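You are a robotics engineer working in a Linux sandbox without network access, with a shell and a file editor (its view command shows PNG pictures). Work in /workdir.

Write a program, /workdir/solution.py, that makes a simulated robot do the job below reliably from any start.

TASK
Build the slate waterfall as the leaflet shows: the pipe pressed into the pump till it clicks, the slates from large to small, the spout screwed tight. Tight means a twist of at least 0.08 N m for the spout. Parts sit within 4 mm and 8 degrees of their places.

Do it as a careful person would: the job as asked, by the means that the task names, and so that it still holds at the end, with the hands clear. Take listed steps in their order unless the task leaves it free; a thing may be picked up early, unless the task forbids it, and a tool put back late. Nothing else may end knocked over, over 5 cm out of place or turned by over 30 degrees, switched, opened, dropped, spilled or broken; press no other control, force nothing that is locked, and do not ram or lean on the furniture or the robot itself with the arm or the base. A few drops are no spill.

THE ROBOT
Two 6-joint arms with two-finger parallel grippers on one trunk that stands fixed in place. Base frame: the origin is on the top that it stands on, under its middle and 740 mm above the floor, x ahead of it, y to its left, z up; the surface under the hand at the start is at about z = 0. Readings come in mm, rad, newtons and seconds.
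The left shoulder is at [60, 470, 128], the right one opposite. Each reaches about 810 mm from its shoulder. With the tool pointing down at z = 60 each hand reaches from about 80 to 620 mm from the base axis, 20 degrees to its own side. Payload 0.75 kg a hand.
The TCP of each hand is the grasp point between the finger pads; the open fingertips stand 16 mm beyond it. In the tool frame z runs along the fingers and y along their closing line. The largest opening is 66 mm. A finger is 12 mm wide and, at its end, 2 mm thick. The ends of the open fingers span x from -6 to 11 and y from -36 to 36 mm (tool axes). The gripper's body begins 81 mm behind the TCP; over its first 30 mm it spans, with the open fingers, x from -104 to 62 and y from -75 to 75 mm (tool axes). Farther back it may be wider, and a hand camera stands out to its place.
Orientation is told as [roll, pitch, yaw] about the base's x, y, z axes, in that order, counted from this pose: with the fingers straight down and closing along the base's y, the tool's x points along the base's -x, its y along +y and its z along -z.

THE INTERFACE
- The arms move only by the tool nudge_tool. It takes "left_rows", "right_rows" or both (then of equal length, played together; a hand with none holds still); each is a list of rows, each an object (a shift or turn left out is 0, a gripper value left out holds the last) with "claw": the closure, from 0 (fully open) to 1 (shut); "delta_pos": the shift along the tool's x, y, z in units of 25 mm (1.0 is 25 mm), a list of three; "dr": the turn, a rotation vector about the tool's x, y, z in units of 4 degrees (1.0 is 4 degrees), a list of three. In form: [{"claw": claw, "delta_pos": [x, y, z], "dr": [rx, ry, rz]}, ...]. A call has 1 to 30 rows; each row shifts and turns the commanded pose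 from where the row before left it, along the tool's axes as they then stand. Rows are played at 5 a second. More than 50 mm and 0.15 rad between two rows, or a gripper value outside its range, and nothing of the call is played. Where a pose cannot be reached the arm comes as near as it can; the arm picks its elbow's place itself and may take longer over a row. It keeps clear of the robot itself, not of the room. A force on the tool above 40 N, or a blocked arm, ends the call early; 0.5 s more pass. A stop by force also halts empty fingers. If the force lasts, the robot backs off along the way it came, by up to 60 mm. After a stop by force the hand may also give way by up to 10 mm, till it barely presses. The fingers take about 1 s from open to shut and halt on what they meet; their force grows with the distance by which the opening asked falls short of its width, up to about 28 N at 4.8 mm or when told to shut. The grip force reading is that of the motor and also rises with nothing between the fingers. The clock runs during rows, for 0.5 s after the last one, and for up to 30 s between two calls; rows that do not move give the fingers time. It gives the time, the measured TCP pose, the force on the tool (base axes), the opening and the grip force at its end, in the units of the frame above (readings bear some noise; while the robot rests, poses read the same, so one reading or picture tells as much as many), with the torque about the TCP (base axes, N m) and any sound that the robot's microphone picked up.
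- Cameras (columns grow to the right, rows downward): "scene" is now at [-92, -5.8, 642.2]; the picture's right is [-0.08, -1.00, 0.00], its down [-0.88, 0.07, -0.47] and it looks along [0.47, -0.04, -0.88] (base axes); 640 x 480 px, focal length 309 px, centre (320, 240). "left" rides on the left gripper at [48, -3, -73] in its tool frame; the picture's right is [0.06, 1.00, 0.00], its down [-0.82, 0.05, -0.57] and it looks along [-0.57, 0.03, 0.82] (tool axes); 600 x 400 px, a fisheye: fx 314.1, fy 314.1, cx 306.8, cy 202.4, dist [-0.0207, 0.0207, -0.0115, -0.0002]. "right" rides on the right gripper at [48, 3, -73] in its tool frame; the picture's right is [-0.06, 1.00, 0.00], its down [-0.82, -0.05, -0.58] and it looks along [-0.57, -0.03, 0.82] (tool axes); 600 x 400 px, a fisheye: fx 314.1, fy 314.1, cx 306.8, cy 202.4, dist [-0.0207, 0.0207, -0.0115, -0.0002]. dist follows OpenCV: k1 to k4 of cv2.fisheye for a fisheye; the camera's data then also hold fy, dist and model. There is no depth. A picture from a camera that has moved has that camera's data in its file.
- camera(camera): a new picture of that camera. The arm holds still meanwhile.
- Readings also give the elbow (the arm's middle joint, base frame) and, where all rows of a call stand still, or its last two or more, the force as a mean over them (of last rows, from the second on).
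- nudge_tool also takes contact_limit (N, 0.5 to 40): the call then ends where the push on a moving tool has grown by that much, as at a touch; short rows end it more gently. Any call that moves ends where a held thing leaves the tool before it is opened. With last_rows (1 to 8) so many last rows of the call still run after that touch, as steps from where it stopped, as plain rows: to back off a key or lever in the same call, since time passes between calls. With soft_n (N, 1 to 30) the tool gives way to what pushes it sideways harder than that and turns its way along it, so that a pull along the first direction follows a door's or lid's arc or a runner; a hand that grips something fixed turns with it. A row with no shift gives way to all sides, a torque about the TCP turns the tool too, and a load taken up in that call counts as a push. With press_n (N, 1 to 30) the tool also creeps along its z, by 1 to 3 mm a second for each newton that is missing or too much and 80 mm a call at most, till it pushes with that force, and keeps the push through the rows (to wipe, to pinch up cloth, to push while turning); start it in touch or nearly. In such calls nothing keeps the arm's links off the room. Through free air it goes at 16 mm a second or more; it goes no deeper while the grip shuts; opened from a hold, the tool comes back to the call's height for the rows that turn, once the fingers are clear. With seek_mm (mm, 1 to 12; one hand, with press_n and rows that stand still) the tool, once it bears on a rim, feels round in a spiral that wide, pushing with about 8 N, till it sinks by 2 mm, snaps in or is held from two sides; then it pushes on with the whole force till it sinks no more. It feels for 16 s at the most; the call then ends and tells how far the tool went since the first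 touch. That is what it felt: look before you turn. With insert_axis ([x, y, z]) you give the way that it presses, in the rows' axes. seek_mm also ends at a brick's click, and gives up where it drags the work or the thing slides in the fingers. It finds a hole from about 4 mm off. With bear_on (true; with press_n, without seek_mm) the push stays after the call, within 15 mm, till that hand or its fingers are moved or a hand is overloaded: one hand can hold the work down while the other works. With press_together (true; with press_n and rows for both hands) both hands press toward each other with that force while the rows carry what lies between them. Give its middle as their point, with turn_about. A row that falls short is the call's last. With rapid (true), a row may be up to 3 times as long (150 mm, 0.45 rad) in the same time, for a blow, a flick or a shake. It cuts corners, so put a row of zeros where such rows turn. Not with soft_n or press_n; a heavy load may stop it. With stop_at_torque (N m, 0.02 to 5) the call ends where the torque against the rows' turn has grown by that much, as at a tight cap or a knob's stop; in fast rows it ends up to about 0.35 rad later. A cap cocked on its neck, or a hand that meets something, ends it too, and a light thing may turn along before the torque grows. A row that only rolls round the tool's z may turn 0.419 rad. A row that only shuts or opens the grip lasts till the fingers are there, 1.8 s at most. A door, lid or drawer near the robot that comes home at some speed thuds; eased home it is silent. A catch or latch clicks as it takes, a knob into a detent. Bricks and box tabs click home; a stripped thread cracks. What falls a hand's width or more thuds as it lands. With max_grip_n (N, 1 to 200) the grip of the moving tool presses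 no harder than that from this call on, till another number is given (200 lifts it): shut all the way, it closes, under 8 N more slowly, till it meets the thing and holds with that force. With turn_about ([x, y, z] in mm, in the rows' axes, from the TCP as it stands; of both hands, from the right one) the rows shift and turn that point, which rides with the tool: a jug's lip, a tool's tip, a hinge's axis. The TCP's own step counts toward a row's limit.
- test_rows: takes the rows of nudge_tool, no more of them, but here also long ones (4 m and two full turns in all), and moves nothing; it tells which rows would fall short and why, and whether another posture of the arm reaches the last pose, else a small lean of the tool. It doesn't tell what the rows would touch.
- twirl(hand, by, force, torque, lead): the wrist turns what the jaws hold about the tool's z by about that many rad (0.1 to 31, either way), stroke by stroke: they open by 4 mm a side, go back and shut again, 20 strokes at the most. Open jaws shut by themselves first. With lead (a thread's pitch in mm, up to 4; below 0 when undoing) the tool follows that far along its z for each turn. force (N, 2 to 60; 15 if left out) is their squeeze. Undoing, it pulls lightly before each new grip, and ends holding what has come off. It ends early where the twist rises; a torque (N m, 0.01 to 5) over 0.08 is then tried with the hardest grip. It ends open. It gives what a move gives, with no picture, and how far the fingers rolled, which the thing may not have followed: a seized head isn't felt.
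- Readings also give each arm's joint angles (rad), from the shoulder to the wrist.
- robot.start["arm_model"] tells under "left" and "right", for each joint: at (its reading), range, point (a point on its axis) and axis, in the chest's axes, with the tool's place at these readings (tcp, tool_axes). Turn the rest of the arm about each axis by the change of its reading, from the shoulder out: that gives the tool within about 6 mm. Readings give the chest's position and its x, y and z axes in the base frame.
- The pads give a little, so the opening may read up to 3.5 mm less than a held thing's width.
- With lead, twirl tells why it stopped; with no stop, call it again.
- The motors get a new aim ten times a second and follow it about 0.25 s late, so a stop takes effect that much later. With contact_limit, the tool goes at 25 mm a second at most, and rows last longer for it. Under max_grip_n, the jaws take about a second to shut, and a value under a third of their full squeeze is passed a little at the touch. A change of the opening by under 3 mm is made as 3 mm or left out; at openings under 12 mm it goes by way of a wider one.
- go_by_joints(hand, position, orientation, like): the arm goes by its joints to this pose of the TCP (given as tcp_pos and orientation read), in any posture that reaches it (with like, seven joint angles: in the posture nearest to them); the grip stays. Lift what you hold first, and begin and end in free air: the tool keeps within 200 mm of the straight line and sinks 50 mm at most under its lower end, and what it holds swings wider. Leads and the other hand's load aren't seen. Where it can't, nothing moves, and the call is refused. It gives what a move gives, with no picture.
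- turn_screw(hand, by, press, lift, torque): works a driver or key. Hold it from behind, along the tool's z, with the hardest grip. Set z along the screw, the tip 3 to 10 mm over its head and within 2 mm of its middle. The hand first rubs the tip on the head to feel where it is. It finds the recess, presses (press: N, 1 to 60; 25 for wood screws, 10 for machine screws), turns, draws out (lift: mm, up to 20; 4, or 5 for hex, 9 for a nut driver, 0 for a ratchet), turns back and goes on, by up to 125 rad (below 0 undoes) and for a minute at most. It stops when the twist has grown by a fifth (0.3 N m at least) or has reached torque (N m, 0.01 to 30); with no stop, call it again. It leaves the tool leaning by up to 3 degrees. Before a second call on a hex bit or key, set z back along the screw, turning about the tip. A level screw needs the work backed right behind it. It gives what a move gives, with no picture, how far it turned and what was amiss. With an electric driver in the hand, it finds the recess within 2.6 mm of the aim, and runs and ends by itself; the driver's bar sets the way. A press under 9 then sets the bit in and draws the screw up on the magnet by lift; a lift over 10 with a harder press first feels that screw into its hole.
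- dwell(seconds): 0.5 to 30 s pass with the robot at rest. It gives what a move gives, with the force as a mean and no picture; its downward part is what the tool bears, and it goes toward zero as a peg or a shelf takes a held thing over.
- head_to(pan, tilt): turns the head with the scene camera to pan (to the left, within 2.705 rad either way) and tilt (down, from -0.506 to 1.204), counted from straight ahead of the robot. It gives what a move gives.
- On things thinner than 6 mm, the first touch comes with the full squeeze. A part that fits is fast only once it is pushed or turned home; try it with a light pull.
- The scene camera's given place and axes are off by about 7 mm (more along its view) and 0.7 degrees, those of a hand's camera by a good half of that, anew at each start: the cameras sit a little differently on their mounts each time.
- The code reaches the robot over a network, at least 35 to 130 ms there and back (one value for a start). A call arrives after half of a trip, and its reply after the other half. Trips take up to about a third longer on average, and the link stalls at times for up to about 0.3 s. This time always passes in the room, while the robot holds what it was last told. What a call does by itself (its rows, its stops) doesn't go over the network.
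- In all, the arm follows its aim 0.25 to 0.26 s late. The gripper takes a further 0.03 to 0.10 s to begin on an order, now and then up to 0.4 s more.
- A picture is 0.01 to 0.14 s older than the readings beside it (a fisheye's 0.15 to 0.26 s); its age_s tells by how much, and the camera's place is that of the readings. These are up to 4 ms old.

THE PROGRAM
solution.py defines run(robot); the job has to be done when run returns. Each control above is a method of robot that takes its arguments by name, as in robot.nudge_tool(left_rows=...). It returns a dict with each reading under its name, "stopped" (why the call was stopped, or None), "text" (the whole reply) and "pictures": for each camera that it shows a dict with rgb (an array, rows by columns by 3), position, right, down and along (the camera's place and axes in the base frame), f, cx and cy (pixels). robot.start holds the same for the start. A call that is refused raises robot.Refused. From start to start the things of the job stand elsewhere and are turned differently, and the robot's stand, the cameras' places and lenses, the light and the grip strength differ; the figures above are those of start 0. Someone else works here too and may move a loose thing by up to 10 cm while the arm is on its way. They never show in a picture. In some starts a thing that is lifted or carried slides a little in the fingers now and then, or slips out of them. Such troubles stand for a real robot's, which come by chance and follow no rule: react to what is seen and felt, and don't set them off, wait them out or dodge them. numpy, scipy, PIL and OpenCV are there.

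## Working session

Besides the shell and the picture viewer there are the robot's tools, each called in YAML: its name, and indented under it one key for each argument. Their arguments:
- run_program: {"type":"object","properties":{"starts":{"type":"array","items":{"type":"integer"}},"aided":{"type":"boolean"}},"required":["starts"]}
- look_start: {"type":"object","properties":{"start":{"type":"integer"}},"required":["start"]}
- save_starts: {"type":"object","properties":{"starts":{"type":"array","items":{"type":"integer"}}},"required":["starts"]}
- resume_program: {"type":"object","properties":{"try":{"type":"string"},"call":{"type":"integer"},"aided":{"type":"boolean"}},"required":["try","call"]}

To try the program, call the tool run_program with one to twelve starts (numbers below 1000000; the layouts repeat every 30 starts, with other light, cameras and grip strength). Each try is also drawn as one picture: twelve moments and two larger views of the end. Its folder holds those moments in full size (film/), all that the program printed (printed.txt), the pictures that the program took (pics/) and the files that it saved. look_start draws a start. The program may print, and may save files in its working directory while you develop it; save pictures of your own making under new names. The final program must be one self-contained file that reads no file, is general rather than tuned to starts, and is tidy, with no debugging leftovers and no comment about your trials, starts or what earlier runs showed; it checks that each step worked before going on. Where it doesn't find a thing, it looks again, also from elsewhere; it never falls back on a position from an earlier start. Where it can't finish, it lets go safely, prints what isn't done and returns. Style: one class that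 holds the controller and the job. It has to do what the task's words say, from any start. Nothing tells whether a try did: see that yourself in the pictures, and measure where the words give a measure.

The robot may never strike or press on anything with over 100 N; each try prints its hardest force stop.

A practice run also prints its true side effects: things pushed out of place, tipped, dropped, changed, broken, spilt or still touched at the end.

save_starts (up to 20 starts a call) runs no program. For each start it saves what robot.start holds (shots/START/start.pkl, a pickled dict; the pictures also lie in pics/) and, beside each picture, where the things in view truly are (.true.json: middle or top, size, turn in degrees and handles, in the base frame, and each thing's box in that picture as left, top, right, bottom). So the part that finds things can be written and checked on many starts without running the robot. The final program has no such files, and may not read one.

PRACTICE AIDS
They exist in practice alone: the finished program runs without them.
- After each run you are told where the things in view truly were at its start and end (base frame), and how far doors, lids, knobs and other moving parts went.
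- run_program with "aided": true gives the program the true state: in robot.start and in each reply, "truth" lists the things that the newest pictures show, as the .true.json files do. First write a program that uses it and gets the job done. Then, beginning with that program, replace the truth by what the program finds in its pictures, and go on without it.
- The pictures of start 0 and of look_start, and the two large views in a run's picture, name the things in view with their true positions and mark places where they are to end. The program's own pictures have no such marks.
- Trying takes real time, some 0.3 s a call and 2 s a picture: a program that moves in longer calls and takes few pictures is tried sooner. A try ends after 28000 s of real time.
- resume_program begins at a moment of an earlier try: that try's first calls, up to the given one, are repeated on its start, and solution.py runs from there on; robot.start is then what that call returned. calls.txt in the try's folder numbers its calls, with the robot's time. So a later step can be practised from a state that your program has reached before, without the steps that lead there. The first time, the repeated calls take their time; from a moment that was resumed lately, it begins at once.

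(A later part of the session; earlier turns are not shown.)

```bash
cd /workdir; cat src/c_parts.py src/d_find.py
```

```text
# ---------------------------------------------------------------- the kit
# A part's frame has its origin under its middle and x along its length.

def level(outline, z):
    return np.c_[outline, np.broadcast_to(z, len(outline))]


def make_shape(size, colour, patch, edges, profile=(), middle=None, tint=None, matt=True, shade=(-2, 2), details=(),
               leafy=False, rough=0.0):
    """`colour` is the part's redness and blueness beside the table's, and `shade` the range of its brightness.
    `patch` holds points of that colour; the fringe round the part holds points that lack it.
    `details` are edges that show only from close by."""
    outline = circle(size[0] + 16, count=12) if profile else loop(rectangle(size[0] + 14, size[1] + 14), 0)[::4, :2]
    return Record(size=size, colours=np.float32(colour).reshape(-1, 2), shade=shade, patch=patch, edges=np.vstack(edges),
                  fringe=level(outline, patch[:, 2].mean()), profile=profile, round=bool(profile), matt=matt,
                  middle=size[2] if middle is None else middle, tint=None if tint is None else np.array(tint),
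                  details=details, leafy=leafy, rough=rough)


def frame_points(length, width, z):
    return loop(rectangle(length, width), z)[::3, :3]


def make_slate(length, width, colour):
    patch = level(np.vstack([oval(length * share, width * share)[::6] for share in (0.5, 0.8)]), 10)
    return make_shape((length, width, 10), colour, patch,
                      [loop(oval(length - 1.5, width - 1), 9.5, rough=0.8), hole(circle(13.6), 9.3)], shade=(-1.1, 0.6))


def make_pipe(lowest, middle, foot=(), rough=0.0):
    """The pipe as it shows above the height `lowest`."""
    joints = np.linspace(lowest, 146, 5)
    return make_shape((12, 12, 158), (0.23, -0.53), level(np.zeros((12, 2)), np.linspace(65, 150, 12)),
                      [loop(circle(6.6), 157.8, rough=0.4), *foot], middle=middle, matt=False, rough=rough,
                      profile=[(5.85, low, 5.85, high) for low, high in zip(joints, joints[1:])] + [(3.8, 149, 3.8, 157)])


def make_spacer(*bore):
    patch = np.vstack([level(circle(19, count=8), z) for z in (8, 14)])
    return make_shape((24, 24, 14), [(0.36, -0.22), (0.24, -0.45)], patch,
                      [loop(circle(23.8), 14), *bore, loop(circle(24), 0, -1, rough=0.7)], [(12, 0, 12, 14)])


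def make_leaflet():
    """Its origin is the middle of the sheet's foot; the sheet leans back toward x."""
    edges = loop(rectangle(303, 426) + (151.5, 0), 0, rough=2.5)
    edges[:, :12] = (edges[:, :12].reshape(-1, 4, 3) @ LEAFLET_TILT.T * [[1], [1], [1], [0]]).reshape(-1, 12)
    patch, fringe = ((frame_points(303 + extra, 426 + extra, 0) + (151.5, 0, 0)) @ LEAFLET_TILT.T for extra in (-14, 40))
    shape = make_shape((100, 100, 263), (-0.18, 0.23), patch, [edges], middle=0, shade=(0.25, 2))
    shape.fringe = fringe
    return shape


LEAFLET_TILT = turn(1, math.radians(-60))
LEAFLET_CORNERS = np.array([(x, y, z) for x, z in ((8, 15), (152, 263), (152, 0)) for y in (-215, 215)])
SLATES = ("largest slate", "large slate", "middle slate", "small slate", "smallest slate")
SLATE_COLOURS = ((-0.26, 0.32), (-0.14, 0.34), (-0.28, 0.22), (-0.2, 0.26), (-0.24, 0.32))
CUP_HOLES = ((78, 46), (-78, -46))
DECK_DOTS = [(x, y) for x in range(-90, 91, 20) for y in range(-60, 61, 20)
             if norm(np.array([(0, 0), *CUP_HOLES]) - (x, y)).min() > 25]
SHAPES = {
    "leaflet": make_leaflet(),
    "basin": make_shape((220, 160, 56), (-0.7, 0.28), frame_points(205, 145, 50),
                        [box_edges(220, 160, 56), hole(rectangle(210, 150), 56)], tint=(-1, 0.6, 0.4)),
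    "pump": make_shape((40, 32, 34), (-0.18, 0.23), frame_points(30, 22, 34),
                       [box_edges(40, 32, 34), hole(circle(13), 34)], shade=(-1.6, 0.3)),
    "jacket": make_shape((58, 50, 26), (-0.76, 0.6), frame_points(50, 42, 26),
                         [box_edges(58, 50, 26), hole(rectangle(42, 34), 26)]),
    "pipe": make_pipe(30, 12),
    "held pipe": make_pipe(3, 43, [loop(circle(11.7), 2, -1)] * 2, rough=0.5),
    "built pipe": make_pipe(18, 0),
    "stand": make_shape((44, 44, 30), (-0.16, 0.14), frame_points(32, 32, 30), [box_edges(44, 44, 30)],
                        matt=False),
    "deck": make_shape((208, 148, 21), (-0.16, 0.14), np.vstack([frame_points(90, 70, 6), frame_points(192, 132, 6)]),
                       [loop(rectangle(208, 148), 6), loop(circle(27.2), 21.2), hole(circle(13.3), 21.4),
                        *(hole(circle(35, centre), 6) for centre in CUP_HOLES)], middle=6, shade=(-0.4, 0.9),
                       details=[hole(circle(4, dot), 6)[::3] for dot in DECK_DOTS]),
    "cup": make_shape((38, 38, 66), (-0.58, -0.8), level(np.vstack([circle(10, count=6), circle(22, count=12)]), 52),
                      [loop(circle(38), 38), hole(circle(34.5), 38), loop(circle(28), 0, -1, rough=0.5)],
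                      [(14, 0, 17, 25), (19, 29, 19, 37)], middle=37, matt=False, leafy=True),
    "spacer": make_spacer(hole(circle(14.4), 14)),
    "held spacer": make_spacer(),
    "spout": make_shape((25, 25, 29), (0.14, -0.55), level(circle(16, count=12), 13),
                        [loop(circle(14), 29), hole(circle(7.5), 29), loop(circle(25), 11.5, rough=0.4),
                         loop(circle(25), 0, -1, rough=0.7)], [(12.5, 0, 12.5, 11.5)], middle=20, matt=False),
    **{name: make_slate(124 - 18 * rank, 56 - 4 * rank, SLATE_COLOURS[rank]) for rank, name in enumerate(SLATES)},
}


KIT = {"pump": 1, "jacket": 1, "pipe": 1, "deck": 1, "cup": 2, "spacer": 4, "spout": 1,
       **{name: 1 for name in SLATES}}


def make_step(kind, z, entry, guide, xy=(0, 0), yaw=0, proud=0.0):
    """A part's place in the basin's frame, the height at which it meets its guide, and that guide.
    The hand lowers it to `rest`; it sinks, or is pressed or screwed down, for the last `proud` mm."""
    return Record(kind=kind, place=upright(*xy, z, math.radians(yaw)), entry=entry, guide=guide, rest=z + proud)


PIPE_FOOT = 26
PIPE_SHOULDER = PIPE_FOOT + 148
PIPE_TOP = PIPE_FOOT + 158
STEPS = [make_step("pump", 6, 12, "basin"), make_step("jacket", 12, 40, "pump"),
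         make_step("pipe", PIPE_FOOT, 40, "pump", proud=1.2), make_step("deck", 46, PIPE_SHOULDER, "pipe"),
         *(make_step("cup", 23, 52, "deck", xy, proud=10) for xy in CUP_HOLES),
         *(step for rank, yaw in enumerate((0, 60, 120, 20)) for step in (
             make_step(SLATES[rank], 67 + 24 * rank, PIPE_SHOULDER, "pipe", yaw=yaw),
             make_step("spacer", 77 + 24 * rank, PIPE_SHOULDER, "pipe"))),
         make_step(SLATES[4], 163, PIPE_SHOULDER, "pipe", yaw=90), make_step("spout", 173, PIPE_TOP, "pipe", proud=7)]
INTO_STAND = make_step("pipe", 5, 30, "stand")


def make_hold(tip, depth, ways, squeeze=200, leans=(24, 30, 38, 18, 10, 0, 46, -12, -24)):
    """How a part is gripped: the fingertips' height above its foot, how far up the pads it is held, the force,
    and the hand's leans. Each of the `ways` is the hand's heading (degrees from the part's length), the width
    between the fingers, and perhaps the x and y at which they grip, if not at the part's middle."""
    return Record(tip=tip, depth=depth, ways=ways, squeeze=squeeze, leans=leans)


HOLDS = {"pump": make_hold(14, 9, [(0, 32), (90, 40)]), "jacket": make_hold(7, 9, [(0, 50)], squeeze=9),
         "pipe": make_hold(31, 12, [(0, 12)], leans=(41,)),
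         "stud": make_hold(150.5, 4, [(0, 8)], leans=(0, 10, 18, 26, 34, -12)),
         "deck": make_hold(9, 6, [(heading, 28) for heading in range(0, 180, 15)], leans=(41,)),
         "cup": make_hold(22, 10.5, [(0, 38)], squeeze=15), "spacer": make_hold(2.5, 6, [(0, 24)]),
         "spout": make_hold(1.5, 5, [(0, 25)]),
         **{name: make_hold(1.5, 4.5, [(0, SHAPES[name].size[1])]) for name in SLATES}}
# Holds that only do for moving a part out of a tight spot: the jacket by a wall, a slate askew or by its hole.
ASKEW = ([(12, 60)], [(20, 59)], [(30, 59)], [(25, 52), (45, 58)], [(35, 46), (65, 51), (90, 52)])
MAKESHIFTS = {"jacket": make_hold(11, 9, [(0, 8, 0, 21), (0, 8, 0, -21), (90, 8, 25, 0), (90, 8, -25, 0)], squeeze=9),
              **{name: make_hold(1.5, 4.5, [(side * heading, width) for heading, width in ways for side in (1, -1)])
                 for name, ways in zip(SLATES, ASKEW)}}
HOOK = make_hold(6.3, 6, [(heading, 0) for heading in range(0, 180, 15)], leans=(38, 30, 46))


def make_grip(hold, lean, heading, width, x=0, y=0):
    """One way to hold a part; its pose is the tool's in the part's frame."""
    slant = math.radians(lean)
    axes = tool_axes(math.radians(heading), slant)
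    height = hold.tip + hold.depth * math.cos(slant) + max(5.5 * math.sin(slant), -3.5 * math.sin(slant))
    return Record(pose=make_pose((x, y, height) - axes @ (2.5, 0, 16 - hold.depth), axes), lean=lean,
                  squeeze=hold.squeeze, width=width, cost=abs(lean - hold.leans[0]) / 40 + math.hypot(x, y) / 25)


def stances(kind, pose):
    """The poses in which a part looks the same."""
    count = 24 if SHAPES[kind].round else 2
    return [pose @ upright(0, 0, 0, 2 * math.pi * k / count) for k in range(count)]


def nearest_stance(kind, pose, like):
    return min(stances(kind, pose), key=lambda stance: abs(wrap(yaw_of(stance) - yaw_of(like))))


# ---------------------------------------------------------------- finding parts on the table

TABLE = np.array([(-20.0, -660.0), (700.0, 780.0)])


def table_grid(spacing, corners=TABLE):
    steps = [np.arange(low, high, spacing) for low, high in np.transpose(corners)]
    return level(np.stack(np.meshgrid(*steps), -1).reshape(-1, 2), 0)


def beside_table(view):
    """The picture's tones less those of the bare table."""
    uv = pixels(view, table_grid(8, [(-40, -600), (650, 650)]))
    seen = sample(view.tones, uv)[sample(view.free, uv) > 0.99]
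    tan = seen[(seen[:, 1] > 0.05) & (seen[:, 2] < -0.03)]
    return view.tones - (np.median(tan, 0) if len(tan) > 20 else (4.8, 0.2, -0.3)).astype(np.float32)


def likeness(contrast, shape):
    """For each pixel, how well (0 to 1) it has the shape's colour."""
    best = np.zeros(contrast.shape[:2], np.float32)
    for colour in shape.colours:
        strength = float(norm(colour))
        along = contrast[..., 1:] @ colour / strength ** 2
        across = contrast[..., 1:] @ (colour[::-1] * np.float32([1, -1])) / strength
        hue = np.exp(-(across / (0.04 + 0.22 * strength * np.clip(along, 0.5, 1.5))) ** 2)
        best = np.maximum(best, np.clip(np.minimum(2 * along - 0.4, 5 - 2 * along), 0, 1) * hue)
    return best * ((contrast[..., 0] > shape.shade[0]) & (contrast[..., 0] < shape.shade[1]))


def colour_share(view, alike, points):
    """The mean likeness over the unhidden points (the last axis but one); little in view counts against it."""
    uv = pixels(view, points)
    shown = sample(view.free, uv)
    return (sample(alike, uv) * shown).sum(-1) / np.maximum(shown.sum(-1), 0.5 * shown.shape[-1])


def slide_spread(shape, shift=4.0, swivel=0.08):
    return [shift, shift, 0, 0, 0, 0 if shape.round else swivel]


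def detect(view, kind, corners=TABLE, most=8):
    """Places where a part of this kind may stand, each with a score of its colour and its edges."""
    shape, base = SHAPES[kind], upright(0, 0, 5 if kind == "pipe" else 0)
    alike = likeness(beside_table(view), shape)
    spacing = np.clip(shape.size[1] / 5, 4, 16)
    grid = table_grid(spacing, corners)
    grid = grid[sample(cv2.dilate(blur(alike * view.free, 1), np.ones((9, 9))),
                       pixels(view, grid + shape.patch[0] * (1 if kind == "leaflet" else UP))) > 0.15]
    yaws = [0] if shape.round else np.radians([-8, 0, 8] if kind == "leaflet" else np.arange(0, 180, 15))
    response = np.array([colour_share(view, alike, grid[:, None] + apply(upright(0, 0, 0, yaw), shape.patch)) -
                         colour_share(view, alike, grid[:, None] + apply(upright(0, 0, 0, yaw), shape.fringe)) * 0.6
                         for yaw in yaws])
    best, found = response.max(0, initial=0), []
    while len(found) < most and best.max(initial=0) > 0.2:
        at = best.argmax()
        best[norm(grid - grid[at]) < max(0.6 * shape.size[1], 20)] = 0
        pose = upright(*grid[at], yaws[response[:, at].argmax()]) @ base
        found.append(locate(view, kind, pose, 6 + 1.5 * spacing, 12, alike))
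    return sorted(found, key=lambda thing: -thing.score)


def locate(view, kind, pose, reach, swivel, alike, screens=()):
    """The best fit of a part within `reach` mm and `swivel` degrees of a pose, with its score.
    Of the pipe, the stand is looked for first, and then the lean that the pipe has in it."""
    shape, backing = SHAPES[kind], 1.0
    if kind == "pipe":
        stand = locate(view, "stand", upright(*pose[:2, 3]), reach + 16, 44, likeness(beside_table(view), SHAPES["stand"]))
        pose, backing = upright(*stand.pose[:2, 3], 5), 0.4 + 0.6 * stand.support
        result, leaning = (fit([view], shape, start, [0.8, 0.8, 0, 0.01, 0.01, 0], screens=screens)
                           for start in (pose, search(view, shape, pose, 11, alike=alike, motion="lean")))
        result = leaning if leaning.support > result.support + 0.1 else result
    else:
        turns = (0,) if shape.round else np.radians(np.arange(-swivel, swivel + 1, 4))
        result = fit([view], shape, search(view, shape, pose, reach, turns, alike), slide_spread(shape), screens=screens)
    return Record(kind=kind, pose=result.pose, support=result.support, score=backing * rate(view, kind, result, alike))


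def rate(view, kind, result, alike):
    """How well (0 to 1) a fitted part agrees with the picture in edges and colour."""
    shape = SHAPES[kind]
    colour = colour_share(view, alike, apply(result.pose, shape.patch))
    colour -= 0.5 * colour_share(view, alike, apply(result.pose, shape.fringe))
    edges = result.support * min(1, 0.5 + result.seen * 0.7) * (1.2 if shape.leafy and view.hand else 1)
    return edges * np.clip((0.6 if view.hand else 0.35) + colour, 0, 1)


def gather(views, kind, corners=TABLE):
    """Candidates from several views, each scored by all of the views that show its place."""
    found = [(view, hint) for view in views for hint in detect(view, kind, corners)]
    hints = []
    for _, hint in sorted(found, key=lambda pair: -pair[1].score):
        if all(apart(hint, other) > 20 for other in hints):
            scores = [max([other.score for source, other in found if source is view and apart(hint, other) <= 20],
                          default=0.2) for view in views if sample(view.free, pixels(view, hint.pose[:3, 3])) > 0.99]
            hints.append(Record(kind=kind, pose=hint.pose, score=(hint.score + np.mean(scores or [0.2])) / 2))
    return hints


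def apart(thing, other):
    return norm(thing.pose[:2, 3] - other.pose[:2, 3])


def overlap(thing, other):
    """Whether the middle of one thing lies within, or right at, the other."""
    return any((np.abs(apply(inverse(a.pose), b.pose[:3, 3])[:2]) < np.array(SHAPES[a.kind].size[:2]) / 2 + 5).all()
               for a, b in ((thing, other), (other, thing)))


def clutter(view):
    """For each pixel, how unlike (0 to 1) the bare table round it is, in the light or in a shadow."""
    contrast = beside_table(view)
    for _ in range(4):
        unlike = np.maximum(norm(contrast[..., 1:]) / 0.09 - 1, np.abs(contrast[..., 0] + 0.25) / 0.15 - 3.3)
        bare = np.dstack([view.free * (unlike < 0.5)] * 3)
        contrast = contrast - blur(contrast * bare, 20) / (blur(bare, 20) + 0.1)
    return np.clip(np.maximum(unlike, 5 * norm(edge_field(view, 1.0)) - 2.5), 0, 1) * view.free
```

```bash
cd /workdir; cat src/e_adjust.py src/f_space.py; sed -n 1,330p src/g_job.py
```

```text
# ---------------------------------------------------------------- calibration from the hands' pictures
# A site is a place where a thing has stood still (x, y, z, yaw). A sighting holds the edges of the
# thing as one hand saw them there. Sites and both arms' calibrations are solved for together.

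def make_site(pose, doubt=15.0):
    place = np.r_[pose[:2, 3], 0, yaw_of(pose)]
    return Record(place=place, prior=place.copy(), spread=np.array([doubt, doubt, 0.2, doubt / 100]))


def make_sighting(match, site, worth=12):
    """`worth` is the number of independent half-pixel measurements that all of its edges count for."""
    good = np.flatnonzero(match.agree > 0)
    good = good[::len(good) // 60 + 1]
    view = match.view
    return Record(hand=view.hand, q=view.q, mount=view.mount, lens=view.lens, site=site, points=match.points[good],
                  uv=match.uv[good], normals=match.normals[good],
                  weight=match.agree[good] * worth / max(match.agree[good].sum(), worth) / 0.5 ** 2)


def adjust(sightings, calibration):
    """Updates the calibration of one hand, and the sites that it saw, in place."""
    hand, lens, mount = sightings[0].hand, sightings[0].lens, sightings[0].mount
    sites = list({id(s.site): s.site for s in sightings}.values())
    counts = [len(s.uv) for s in sightings]
    row_view = np.repeat(np.arange(len(sightings)), counts)
    row_site = np.repeat([[id(site) for site in sites].index(id(s.site)) for s in sightings], counts)
    q = np.array([s.q for s in sightings])
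    points, uv, normals, weight = (np.concatenate([getattr(s, key) for s in sightings])
                                   for key in ("points", "uv", "normals", "weight"))
    prior, spread = (np.array([getattr(site, key) for site in sites]) for key in ("prior", "spread"))
    size = len(CALIBRATION_SPREAD)

    def misfit(arm, places):
        tcp, axes = true_tool(hand, q, arm * CALIBRATION_SPREAD)
        place = prior + places * spread
        world = np.einsum("nij,nj->ni", turn(2, place[:, 3])[row_site], points) + place[row_site, :3]
        local = np.einsum("nji,nj->ni", axes[row_view], world - tcp[row_view])
        seen = project(lens, apply(inverse(true_mount(mount, arm * CALIBRATION_SPREAD)), local))
        return ((seen - uv) * normals).sum(1)

    arm, places = calibration / CALIBRATION_SPREAD, (np.array([site.place for site in sites]) - prior) / spread
    for width in (20, 4, 1.5, 1.0):
        errors = misfit(arm, places)
        slopes = np.zeros((len(errors), size + places.size))
        for k, axis in enumerate(np.eye(size)):
            slopes[:, k] = (misfit(arm + 1e-3 * axis, places) - errors) * 1e3
        for k, axis in enumerate(np.eye(4)):
            slopes[np.arange(len(errors)), size + 4 * row_site + k] = (misfit(arm, places + 1e-3 * axis) - errors) * 1e3
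        weights = weight / (1 + (errors / width) ** 2)
        normal = slopes.T @ (slopes * weights[:, None]) + np.eye(slopes.shape[1])
        step = -np.linalg.solve(normal, slopes.T @ (weights * errors) + np.r_[arm, places.ravel()])
        arm, places = arm + step[:size], places + step[size:].reshape(-1, 4)
    calibration[:] = arm * CALIBRATION_SPREAD
    for site, place in zip(sites, prior + places * spread):
        site.place = place
    errors = np.split(misfit(arm, places), np.cumsum(counts)[:-1])
    return [math.sqrt(np.mean(part ** 2)) for part in errors]


# ---------------------------------------------------------------- free space
# The arms are rows of balls (x, y, z, radius); everything else is a box or a cylinder, rounded by some radius.

FINGER_BALLS = np.array([(-3.5, 1, 14, 2), (3.5, 1, 14, 2), (0, 2, 6, 6), (0, 4, -6, 8), (0, 7, -22, 12),
                         (0, 10, -42, 17), (0, 12, -62, 22)], float)
HAND_BALLS = np.array([*((x, y, -95, 17) for x in (-10, 12) for y in np.linspace(-60, 60, 6)),
                       *((x, y, -87, 9) for x in (-17, 19) for y in (-69, 69)),
                       (51, 0, -78, 16), (38, 0, -100, 14), (0, 0, -108, 28), (-30, 0, -107, 25), (-56, 0, -116, 26),
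                       (-80, 0, -125, 28), (-48, 0, -145, 22), (0, 0, -145, 34), (0, 0, -195, 38)], float)
UNDERSIDE = np.vstack([level(circle(2, count=8), 0), level(circle(1.4, count=4), -0.7), -UP])


def make_box(pose, size, rounding=0.0, cylinder=False):
    """A box, or the cylinder within it, that stands on the origin of `pose`."""
    return Record(frame=inverse(pose @ upright(0, 0, size[2] / 2)), half=np.array(size) / 2 - rounding,
                  rounding=rounding, cylinder=cylinder)


def make_post(x, y, diameter, top, bottom=0.0, rounding=0.0):
    return make_box(upright(x, y, bottom), (diameter, diameter, top - bottom), rounding, True)


def hand_balls(opening):
    finger = FINGER_BALLS + (0, opening / 2, 0, 0)
    return np.vstack([finger, finger * (1, -1, 1, 1), HAND_BALLS])


def arm_balls(hand, q, balls):
    """The balls of a whole arm (hand's `balls` first) for a stack of true joint vectors."""
    elbow, wrist, tcp, axes = chain(hand, np.atleast_2d(q))
    forearm = wrist[:, None] + (elbow - wrist)[:, None] * np.linspace(0.15, 1, 6)[:, None]
    centres = np.concatenate([tcp[:, None] + np.einsum("nij,kj->nki", axes, balls[:, :3]), forearm], 1)
    return centres, np.r_[balls[:, 3], [38] * 6]


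def gaps(centres, radii, boxes):
    """For each ball, its distance from the nearest box."""
    least = np.full(centres.shape[:-1], 1e3)
    for box in boxes:
        local = np.abs(apply(box.frame, centres))
        if box.cylinder:
            local[..., 0], local[..., 1] = norm(local[..., :2]), 0
        beyond = local - box.half
        least = np.minimum(least, norm(np.maximum(beyond, 0)) + np.minimum(beyond.max(-1), 0) - box.rounding)
    return least - radii


def screened(eye, points, boxes):
    """For each point, whether a box stands between it and the eye."""
    hidden = np.zeros(len(points), bool)
    for box in boxes:
        half = (box.half + 0.8 * box.rounding) * ((0.9, 0.9, 1) if box.cylinder else 1) - 0.5
        start, way = apply(box.frame, eye), (points - eye) @ box.frame[:3, :3].T + 1e-9
        near, far = np.sort([(-half - start) / way, (half - start) / way], axis=0)
        hidden |= np.maximum(near.max(1), 0) < np.minimum(far.min(1), 1)
    return hidden


def boxes_of(thing, in_stand=False):
    kind, pose, size = thing.kind, thing.pose, SHAPES[thing.kind].size
    if kind == "basin":
        return [make_box(pose @ upright(x, y), (length, width, 56)) for side in (-1, 1)
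                for x, y, length, width in ((107.5 * side, 0, 5, 160), (0, 77.5 * side, 220, 5))]
    if kind == "deck":
        return [make_box(pose, (208, 148, 6)), make_box(pose, (28, 28, 21), cylinder=True)]
    if kind == "leaflet":
        return [make_box(pose @ make_pose(rotation=turn(1, math.radians(30))) @ upright(75, 0), (150, 428, 310))]
    stand = [make_post(*pose[:2, 3], 62, 30)] if kind == "stand" or kind == "pipe" and in_stand else []
    rounding = 0.2 * min(size) * (kind in ("cup", "spout", *SLATES))
    return stand if kind == "stand" else [make_box(pose, size, rounding, SHAPES[kind].round), *stand]


def balls_of(kind, pose):
    """Points all over a part, as balls without a radius."""
    size = np.array(SHAPES[kind].size, float)
    steps = [np.linspace(0, side, int(side // 30) + 2) for side in size]
    points = np.stack(np.meshgrid(*steps), -1).reshape(-1, 3) - size * (0.5, 0.5, 0)
    return np.c_[apply(pose, points), np.zeros(len(points))]


FINGER_CORNERS = np.array([(-1, 0, 16), (8, 0, 16), (8, 2.5, 16), (-17, 3, -35), (29, 1, -52), (31, 28, -55),
                           (-22, 7, -81), (31, 40, -75)], float)
FEET = [make_box(upright(0, 0), (96, 96, 50), 20), *(make_post(*SHOULDER[hand][:2], 210, 10) for hand in HANDS)]
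FIXTURES = [*FEET, make_post(0, 0, 70, 90), make_box(make_pose((0, 0, 65), turn(1, -0.23)), (46, 46, 560), 18),
            make_post(-110, 0, 140, 720, 540), *(make_post(*SHOULDER[hand][:2], 130, 150) for hand in HANDS)]
# The robot refuses to come this near to its own shoulders, give or take some 12 mm.
SHOULDER_GUARDS = [make_post(*SHOULDER[hand][:2], *size, -50) for hand in HANDS for size in ((230, 90), (110, 180))]


def wall_behind(leaflet_pose):
    return make_box(leaflet_pose @ upright(285, 0), (200, 3000, 1500))


def hide_robot(view, arms):
    """Marks what the robot itself hides in a view."""
    hide(view, prism(circle(98, count=12), 0, 45), 1)
    cube = prism(rectangle(1.6, 1.6), -0.8, 0.8)
    for hand, arm in arms.items():
        hide(view, prism(circle(190, SHOULDER[hand][:2] - (12, 0), 8), 0, 15), 1)
        hide(view, prism(circle(120, SHOULDER[hand][:2], 8), 0, 100), 1)
        if hand != view.hand:
            q = arm.q + joint_errors(arm.q, arm.calibration)
            (centres,), radii = arm_balls(hand, q, hand_balls(arm.opening))
            hide(view, np.vstack([end + 30 * cube for end in (SHOULDER[hand], chain(hand, q)[0])]))
            for centre, radius in zip(centres, radii):
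                hide(view, centre + (radius + 5) * cube)


# ---------------------------------------------------------------- the job
# Trouble that a step can recover from is raised as a RuntimeError.

PARKED = {hand: backward(hand, make_pose((115, side * 665, 300), tool_axes(side * 1.3)))
          for hand, side in zip(HANDS, (1, -1))}
SCENE_PANS = (-0.4, 0.05, 0.5)
CLUTTER_HEIGHT = 70
TRAVEL_HEIGHT = 100
CALIBRATION_VIEWS = ((0, 60, 330), (0, 85, 300), (-60, 65, 300), (60, 65, 300), (0, 42, 280), (-115, 70, 280),
                     (115, 70, 280), (-85, 45, 260), (85, 45, 260), (30, 40, 380), (-30, 40, 380), (0, 70, 400),
                     (0, 35, 450), (-40, 50, 330), (40, 50, 330), (160, 65, 280), (25, 35, 300), (-25, 35, 300),
                     (20, 50, 420), (-20, 50, 420), (40, 26, 350), (-20, 26, 430), (0, 26, 300), (0, 35, 360),
                     (0, 40, 480, 35), (0, 40, 480, -35), (0, 28, 420, 35), (0, 28, 420, -35), (25, 28, 480),
                     (-25, 28, 480), (0, 45, 520), (10, 35, 380, 25), (-10, 35, 380, -25))
TAP_OFFSETS = np.array([(0.5 * math.cos(2.4 * k), 0.35 * math.sin(2.4 * k), 0) for k in range(30)]) * np.sqrt(np.arange(30))[:, None]
SINKS = [upright(0, 0, z) for z in (0, -4, -8, 4)]
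SHIFTS = [upright(x, 0) for x in (5, -5)] + [upright(0, 0, 0, angle) for angle in np.radians([3, -3, 6, -6, 10, -10, 16, -16])]
SWINGS = [upright(0, 0, 8) @ make_pose(rotation=turn(1, angle)) @ upright(0, 0, -8)
          for size in (0.12, 0.26, 0.4, 0.55) for angle in (size, -size)]
PAD = np.array([2.5, 0, 11])
PUSHES = (8, 15, 20, 25, 30)
STROKE_LEANS = np.radians([0, 10, 18, 26, 34, 42])
STROKE_STEP = math.radians(12)
MOST_TURN = 6 * 2 * math.pi
ATTEMPTS = 7


def leanings(pose):
    """The ways in which the pipe may lean from this foot."""
    return [make_pose(pose[:3, 3], from_rotvec([*lean, 0]) @ turn(2, yaw_of(pose)))
            for lean in [(0, 0), *circle(0.04, count=6), *circle(0.08, count=12)]]


def resists(twists):
    """Whether the last few twists, noisy as they are, show a thread that is tight."""
    return any(sum(twists[-count:]) > 0.2 + 0.06 * count for count in range(1, 6))


class Builder:
    """Drives the two arms and builds the waterfall."""

    def __init__(self, robot):
        self.robot = robot
        self.random = np.random.default_rng(0)
        self.arms = {hand: Record(calibration=np.zeros(len(CALIBRATION_SPREAD)), sightings=[], held=None, parked=False)
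                     for hand in HANDS}
        self.clicked = self.tight = False
        self.basin_lost = True
        self.note(robot.start)
        for hand, arm in self.arms.items():
            arm.aim = arm.q
            arm.mount = inverse(forward(hand, arm.q)) @ make_view(robot.start["pictures"][hand]).pose
        self.leaflets, self.stands, self.hints, self.refuted, self.loose, self.built = [], [], [], [], [], []
        self.basin = self.sighted_by = self.plan = None
        self.overviews, self.setbacks, self.remarks, self.tested = [], [], [], {}
        self.wall = wall_behind(upright(470, 0))

    # ------------------------------------------------------------ readings and moves

    def note(self, reply):
        self.clicked |= any(sound in str(reply.get("heard")) for sound in ("snap", "click"))
        for hand, arm in self.arms.items():
            axes = Rotation.from_euler("xyz", reply[f"{hand}_orientation"]).as_matrix() @ TOOL_DOWN
            coarse = np.delete(reply[f"{hand}_joint angles"], 2) * JOINT_SIGN[hand]
            fine = backward(hand, make_pose(reply[f"{hand}_tcp_pos"], axes))
            arm.q = fine if fine is not None and np.abs(fine - coarse).max() < 0.01 else coarse
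            arm.opening, arm.force = reply[f"{hand}_grip_width"], np.array(reply[f"{hand}_contact_force"])
            arm.twist = -axes[:, 2] @ reply[f"{hand}_moment"]
        return reply

    def call(self, control, **arguments):
        """Uses one of the robot's controls and notes the readings that it gives."""
        try:
            return self.note(getattr(self.robot, control)(**arguments))
        except self.robot.Refused as refusal:
            raise RuntimeError(f"the robot refused {control}: {refusal}") from None

    def tool(self, hand):
        return make_pose(*true_tool(hand, self.arms[hand].q, self.arms[hand].calibration))

    def joints_for(self, hand, pose):
        """The motor readings that truly put the tool at this pose, or None if the arm can't take it."""
        calibration = self.arms[hand].calibration
        q = backward(hand, inverse(base_error(hand, calibration)) @ pose)
        if q is None:
            return None
        q = q - joint_errors(q - calibration[:6], calibration)
        return q if self.allowed(q) else None

    @staticmethod
    def allowed(q):
        return bool(((q > JOINT_LOW) & (q < JOINT_HIGH)).all())

    def rows_along(self, hand, poses):
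        """The rows that take the commanded pose through these poses."""
        poses = [forward(hand, self.arms[hand].aim), *poses]
        return [{"delta_pos": (step[:3, 3] / 25).tolist(), "dr": (to_rotvec(step[:3, :3]) / math.radians(4)).tolist()}
                for step in (inverse(before) @ after for before, after in zip(poses, poses[1:]))]

    def play(self, hand, path):
        """Sends the arm through a list of joint vectors, one for each row; too long a step gets more rows."""
        arm, poses = self.arms[hand], []
        for before, after in zip([arm.aim, *path], path):
            step = inverse(forward(hand, before)) @ forward(hand, after)
            count = int(max(norm(step[:3, 3]) / 42, norm(to_rotvec(step[:3, :3])) / 0.125)) + 1
            poses += [forward(hand, q) for q in np.linspace(before, after, count + 1)[1:]]
        rows, arm.parked = self.rows_along(hand, poses), False
        for first in range(0, len(rows), 30):
            reply = self.call("nudge_tool", **{f"{hand}_rows": rows[first:first + 30]})
            if reply["stopped"] or "would meet" in reply["text"]:
                arm.aim = arm.q
                raise RuntimeError(f"the {hand} arm was stopped: {reply['stopped'] or 'too near to the robot'}")
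        arm.aim = path[-1]

    def accepted(self, hand, path, opening):
        """Asks the robot whether it would go down along this path of joint vectors, given from the bottom up."""
        key = (hand, *np.round(path[0], 2), round(opening))
        if key not in self.tested:
            joints = [*np.linspace(self.arms[hand].aim, path[-1], 10)[1:], *path[::-1]]
            rows = [dict(row, claw=1 - opening / FULL_OPENING)
                    for row in self.rows_along(hand, [forward(hand, q) for q in joints])]
            try:
                self.tested[key] = "fall short" not in self.robot.test_rows(**{f"{hand}_rows": rows})["text"]
            except self.robot.Refused:
                return False
        return self.tested[key]

    def sweep(self, hand, corners, pace=1.0):
        """Moves smoothly through joint vectors, straight from one to the next, and comes to rest."""
        corners = np.array([self.arms[hand].q, *corners])
        fine = np.vstack([corners[:1], *(np.linspace(a, b, 12)[1:] for a, b in zip(corners, corners[1:]))])
        tcp, axes = chain(hand, fine)[2:]
        effort = np.maximum(norm(np.diff(tcp, axis=0)) / 33, norm(to_rotvec(axes[1:] @ axes[:-1].transpose(0, 2, 1))) / 0.1)
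        along = np.r_[0, np.cumsum(effort + 1e-6)] / pace
        speeds = np.minimum(1, 0.35 * np.arange(1, math.ceil(along[-1]) + 4))
        speeds = np.minimum(speeds, speeds[::-1])
        marks = np.r_[0, np.cumsum(speeds) / speeds.sum()] * along[-1]
        path = np.stack([np.interp(marks, along, joint) for joint in fine.T], 1)
        aims = path[1:] + lead(hand, path[1:], way_of(np.diff(path, axis=0)))
        self.play(hand, [*aims, aims[-1]])

    def rezero(self, hand):
        """Sets the commanded pose anew, since rows only tell steps from it."""
        aim = self.arms[hand].aim
        pose = forward(hand, aim)
        orientation = Rotation.from_matrix(pose[:3, :3] @ TOOL_DOWN).as_euler("xyz")
        self.call("go_by_joints", hand=hand, position=pose[:3, 3].tolist(), orientation=orientation.tolist(),
                  like=np.insert(aim * JOINT_SIGN[hand], 2, 0).tolist())

    def set_opening(self, hand, opening, **options):
        row = {"claw": float(np.clip(1 - opening / FULL_OPENING, 0, 1))}
        self.call("nudge_tool", **{f"{hand}_rows": [row, row]}, **options)

    def slide(self, hand, pose, pace=0.7):
        """Moves the tool along a straight line."""
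        start = self.tool(hand)
        swivel = to_rotvec(pose[:3, :3] @ start[:3, :3].T)
        count = int(norm(pose[:3, 3] - start[:3, 3]) // 15) + 1
        path = [self.joints_for(hand, make_pose(start[:3, 3] + share * (pose - start)[:3, 3],
                                                from_rotvec(share * swivel) @ start[:3, :3]))
                for share in np.arange(1, count + 1) / count]
        if any(q is None for q in path):
            raise RuntimeError(f"the {hand} arm can't reach along its line")
        self.sweep(hand, path, pace)

    def steer(self, hand, pose, point=(0, 0, 0), held_up=math.inf):
        """One small, exact step toward a pose; tells by how much `point` of the tool has missed its place.
        If that stays less than `held_up` too high, what each joint lacks trims its lead for further steps."""
        arm, goal = self.arms[hand], self.joints_for(hand, pose)
        if goal is None:
            raise RuntimeError(f"the {hand} arm can't reach its goal")
        way = way_of(goal - arm.q)
        shares = np.array([1 + way, 1 - way]) / 2
        self.play(hand, [goal + lead(hand, goal, way) + (shares * arm.trim).sum(0)])
        miss = apply(self.tool(hand), point) - apply(pose, point)
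        if miss[2] < held_up:
            arm.trim += 0.35 * shares * np.clip(goal - arm.q, -0.008, 0.008)
        return miss

    def begin_steering(self, hand):
        self.rezero(hand)
        self.arms[hand].trim = np.zeros((2, 6))

    # ------------------------------------------------------------ free space

    def screens(self, *without):
        """The boxes of all known things but these."""
        things = [thing for thing in (*self.leaflets, *self.stands, *self.loose, *self.built)
                  if not any(thing is x for x in without)]
        return [box for thing in things for box in boxes_of(thing, any(thing is x for x in self.loose))]

    def obstacles(self, *without):
        return [*FIXTURES, self.wall, *self.screens(*without)]

    def clearance(self, hand, path, boxes, balls, floor=-100.0):
        """For each joint vector, how far the arm keeps from the boxes and above the floor."""
        path = np.atleast_2d(path)
        centres, radii = arm_balls(hand, path + joint_errors(path, self.arms[hand].calibration), balls)
        return np.minimum(gaps(centres, radii, boxes), centres[..., 2] - radii - floor).min(1)

    def balls(self, hand):
        arm = self.arms[hand]
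        return np.vstack([hand_balls(arm.opening)] + ([balls_of(arm.held.kind, arm.held.pose)] if arm.held else []))

    def route(self, hand, goal):
        """Joint vectors to pass on the way to the goal, well clear of everything; None if there is no such way."""
        start, boxes, balls = self.arms[hand].q, self.obstacles(), self.balls(hand)
        ends = self.clearance(hand, [start, goal], boxes, balls, CLUTTER_HEIGHT)
        if ends[1] < 8:
            return None
        for attempt in range(80):
            middles = [start + (goal - start) * share for share in ([], [0.5], [0.15, 0.85])[min(attempt, 2 - attempt % 2)]]
            lift = self.random.uniform(0, 0.6) * np.array([0, -1, 0, 0, 0.6, 0])
            corners = np.array([start, *(q + lift + self.random.normal(size=6) * attempt / 250 for q in middles), goal])
            if not self.allowed(corners[1:]):
                continue
            path = np.vstack([np.linspace(a, b, int(np.abs(b - a).max() / 0.05) + 3) for a, b in zip(corners, corners[1:])])
            along = np.r_[0, np.cumsum(norm(np.diff(chain(hand, path)[2], axis=0)))]
            needed = np.minimum(np.minimum(ends[0] - 3 + 0.15 * along, ends[1] - 3 + 0.15 * (along[-1] - along)), 28)
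            if (self.clearance(hand, path, boxes, balls, CLUTTER_HEIGHT) >= needed).all():
                return corners[1:]
        return None

    def travel(self, hand, goal):
        """Takes the arm to these joint angles, the other one being parked. Tells whether there was a way."""
        if goal is None:
            return False
        corners = self.route(hand, goal)
        if corners is None:
            return False
        if goal is not PARKED[hand]:
            self.park(OTHER[hand])
        self.sweep(hand, corners, 0.85 if self.arms[hand].held else 1.0)
        if np.abs(self.arms[hand].q - goal).max() > 0.05:
            self.rezero(hand)
        return True

    def park(self, hand):
        if not self.arms[hand].parked:
            if not self.travel(hand, PARKED[hand]):
                raise RuntimeError(f"the {hand} arm finds no way to its rest")
            self.arms[hand].parked = True

    # ------------------------------------------------------------ pictures

    def picture(self, hand):
        arm = self.arms[hand]
        self.call("dwell", seconds=0.5)
        view = make_view(self.robot.camera(camera=hand)["pictures"][hand])
        fine = backward(hand, view.pose @ inverse(arm.mount))
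        arm.q = fine if fine is not None and np.abs(fine - arm.q).max() < 0.01 else arm.q
        view.hand, view.q, view.mount = hand, arm.q, arm.mount
        view.pose = true_mount(arm.mount, arm.calibration)
        for side in (1, -1):
            hide(view, (FINGER_CORNERS + (0, arm.opening / 2, 0)) * (1, side, 1), 3 if arm.sightings else 15)
        view.pose = self.tool(hand) @ view.pose
        hide_robot(view, self.arms)
        return view

    def look(self, hand, point, options):
        """A picture of a point from the first of the options that the arm can take; None if it can take none.
        Each is the azimuth from the arm's own direction and the elevation in degrees, the distance, and perhaps
        an angle by which the camera aims past the point."""
        arm = self.arms[hand]
        eye = true_mount(arm.mount, arm.calibration)[:3, 3]
        outward = math.atan2(*(point - SHOULDER[hand])[1::-1])
        for option in options:
            azimuth, elevation, distance, past = (*option, 0)[:4]
            heading, slope = outward + math.radians(azimuth), math.radians(elevation)
            axes = tool_axes(heading + math.radians(past), math.radians(65 + abs(past) / 3) - slope)
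            sight = turn(2, heading) @ (math.cos(slope), 0, -math.sin(slope))
            q = self.joints_for(hand, make_pose(point - distance * sight - axes @ eye, axes))
            if q is not None and self.clearance(hand, q, self.obstacles(), self.balls(hand), CLUTTER_HEIGHT)[0] > 22 \
                    and self.travel(hand, q):
                if arm.held is None and arm.opening < FULL_OPENING - 4:
                    self.set_opening(hand, FULL_OPENING)
                return self.picture(hand)
        return None

    def look_down(self, hand, point, distance):
        options = [(azimuth, elevation, distance + extra) for elevation in (70, 60, 80, 50, 42) for extra in (0, 50, 110)
                   for azimuth in (0, 50, -50, 100, -100, 150, -150)]
        return self.look(hand, point, options)

    def look_aslant(self, hand, point, distance, side):
        """A picture from one side, a little different each time."""
        aside, higher = self.random.uniform(-1, 1, 2) * (7, 3)
        return self.look(hand, point, [(side * azimuth + aside, elevation + higher, distance + extra) for extra in (0, 40, 90)
                                       for elevation in (50, 42, 60, 35) for azimuth in (45, 65, 30, 90, 15, 120)])

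    # ------------------------------------------------------------ finding things

    def survey(self):
        """Takes stock of the table with the scene camera."""
        for hand in HANDS:
            self.park(hand)
        views = []
        for pan in SCENE_PANS:
            self.call("head_to", pan=pan, tilt=1.0)
            self.call("dwell", seconds=0.5)
            views.append(make_view(self.robot.camera(camera="scene")["pictures"]["scene"]))
            hide_robot(views[-1], self.arms)
        if not self.leaflets:
            self.locate_leaflets(views)
        self.add_hints(views, [kind for kind in KIT if self.wanted(kind)])
        if self.basin_lost:
            self.locate_basin(max(gather(views, "basin"), key=lambda hint: hint.score, default=None))
        self.overviews = views
        for view in views:
            self.mark_strangers(view)

    def mark_strangers(self, view):
        """Notes for each pixel whether it shows, or lies next to, something that isn't known."""
        unexplained = Record(lens=view.lens, pose=view.pose, free=clutter(view))
        for box in (*FEET, *self.screens(), make_box(self.basin.pose, SHAPES["basin"].size)):
            half = 1.08 * (box.half + box.rounding) + (10, 10, 1)
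            hide(unexplained, apply(inverse(box.frame), prism(circle(2, count=12) if box.cylinder else rectangle(2, 2), -1, 1) * half))
        speck = np.ones((5, 5) if view.hand else (1, 1))
        solid = cv2.erode(cv2.morphologyEx(unexplained.free, cv2.MORPH_CLOSE, speck), speck)
        view.strangers = cv2.dilate(solid, np.ones((13, 13) if view.hand else (5, 5)))

    def locate_leaflets(self, views):
        """Finds the job's leaflet, which stands before the wall, and those of the kits to either side."""
        for corners in [(400, -350), (640, 550)], [(400, -1200), (640, -450)], [(230, 700), (480, 1250)]:
            hint = max(gather(views, "leaflet", corners), key=lambda hint: hint.score, default=None)
            if hint and hint.score > 0.3:
                self.leaflets.append(hint)
                if corners[0][1] < 0 < corners[1][1]:
```

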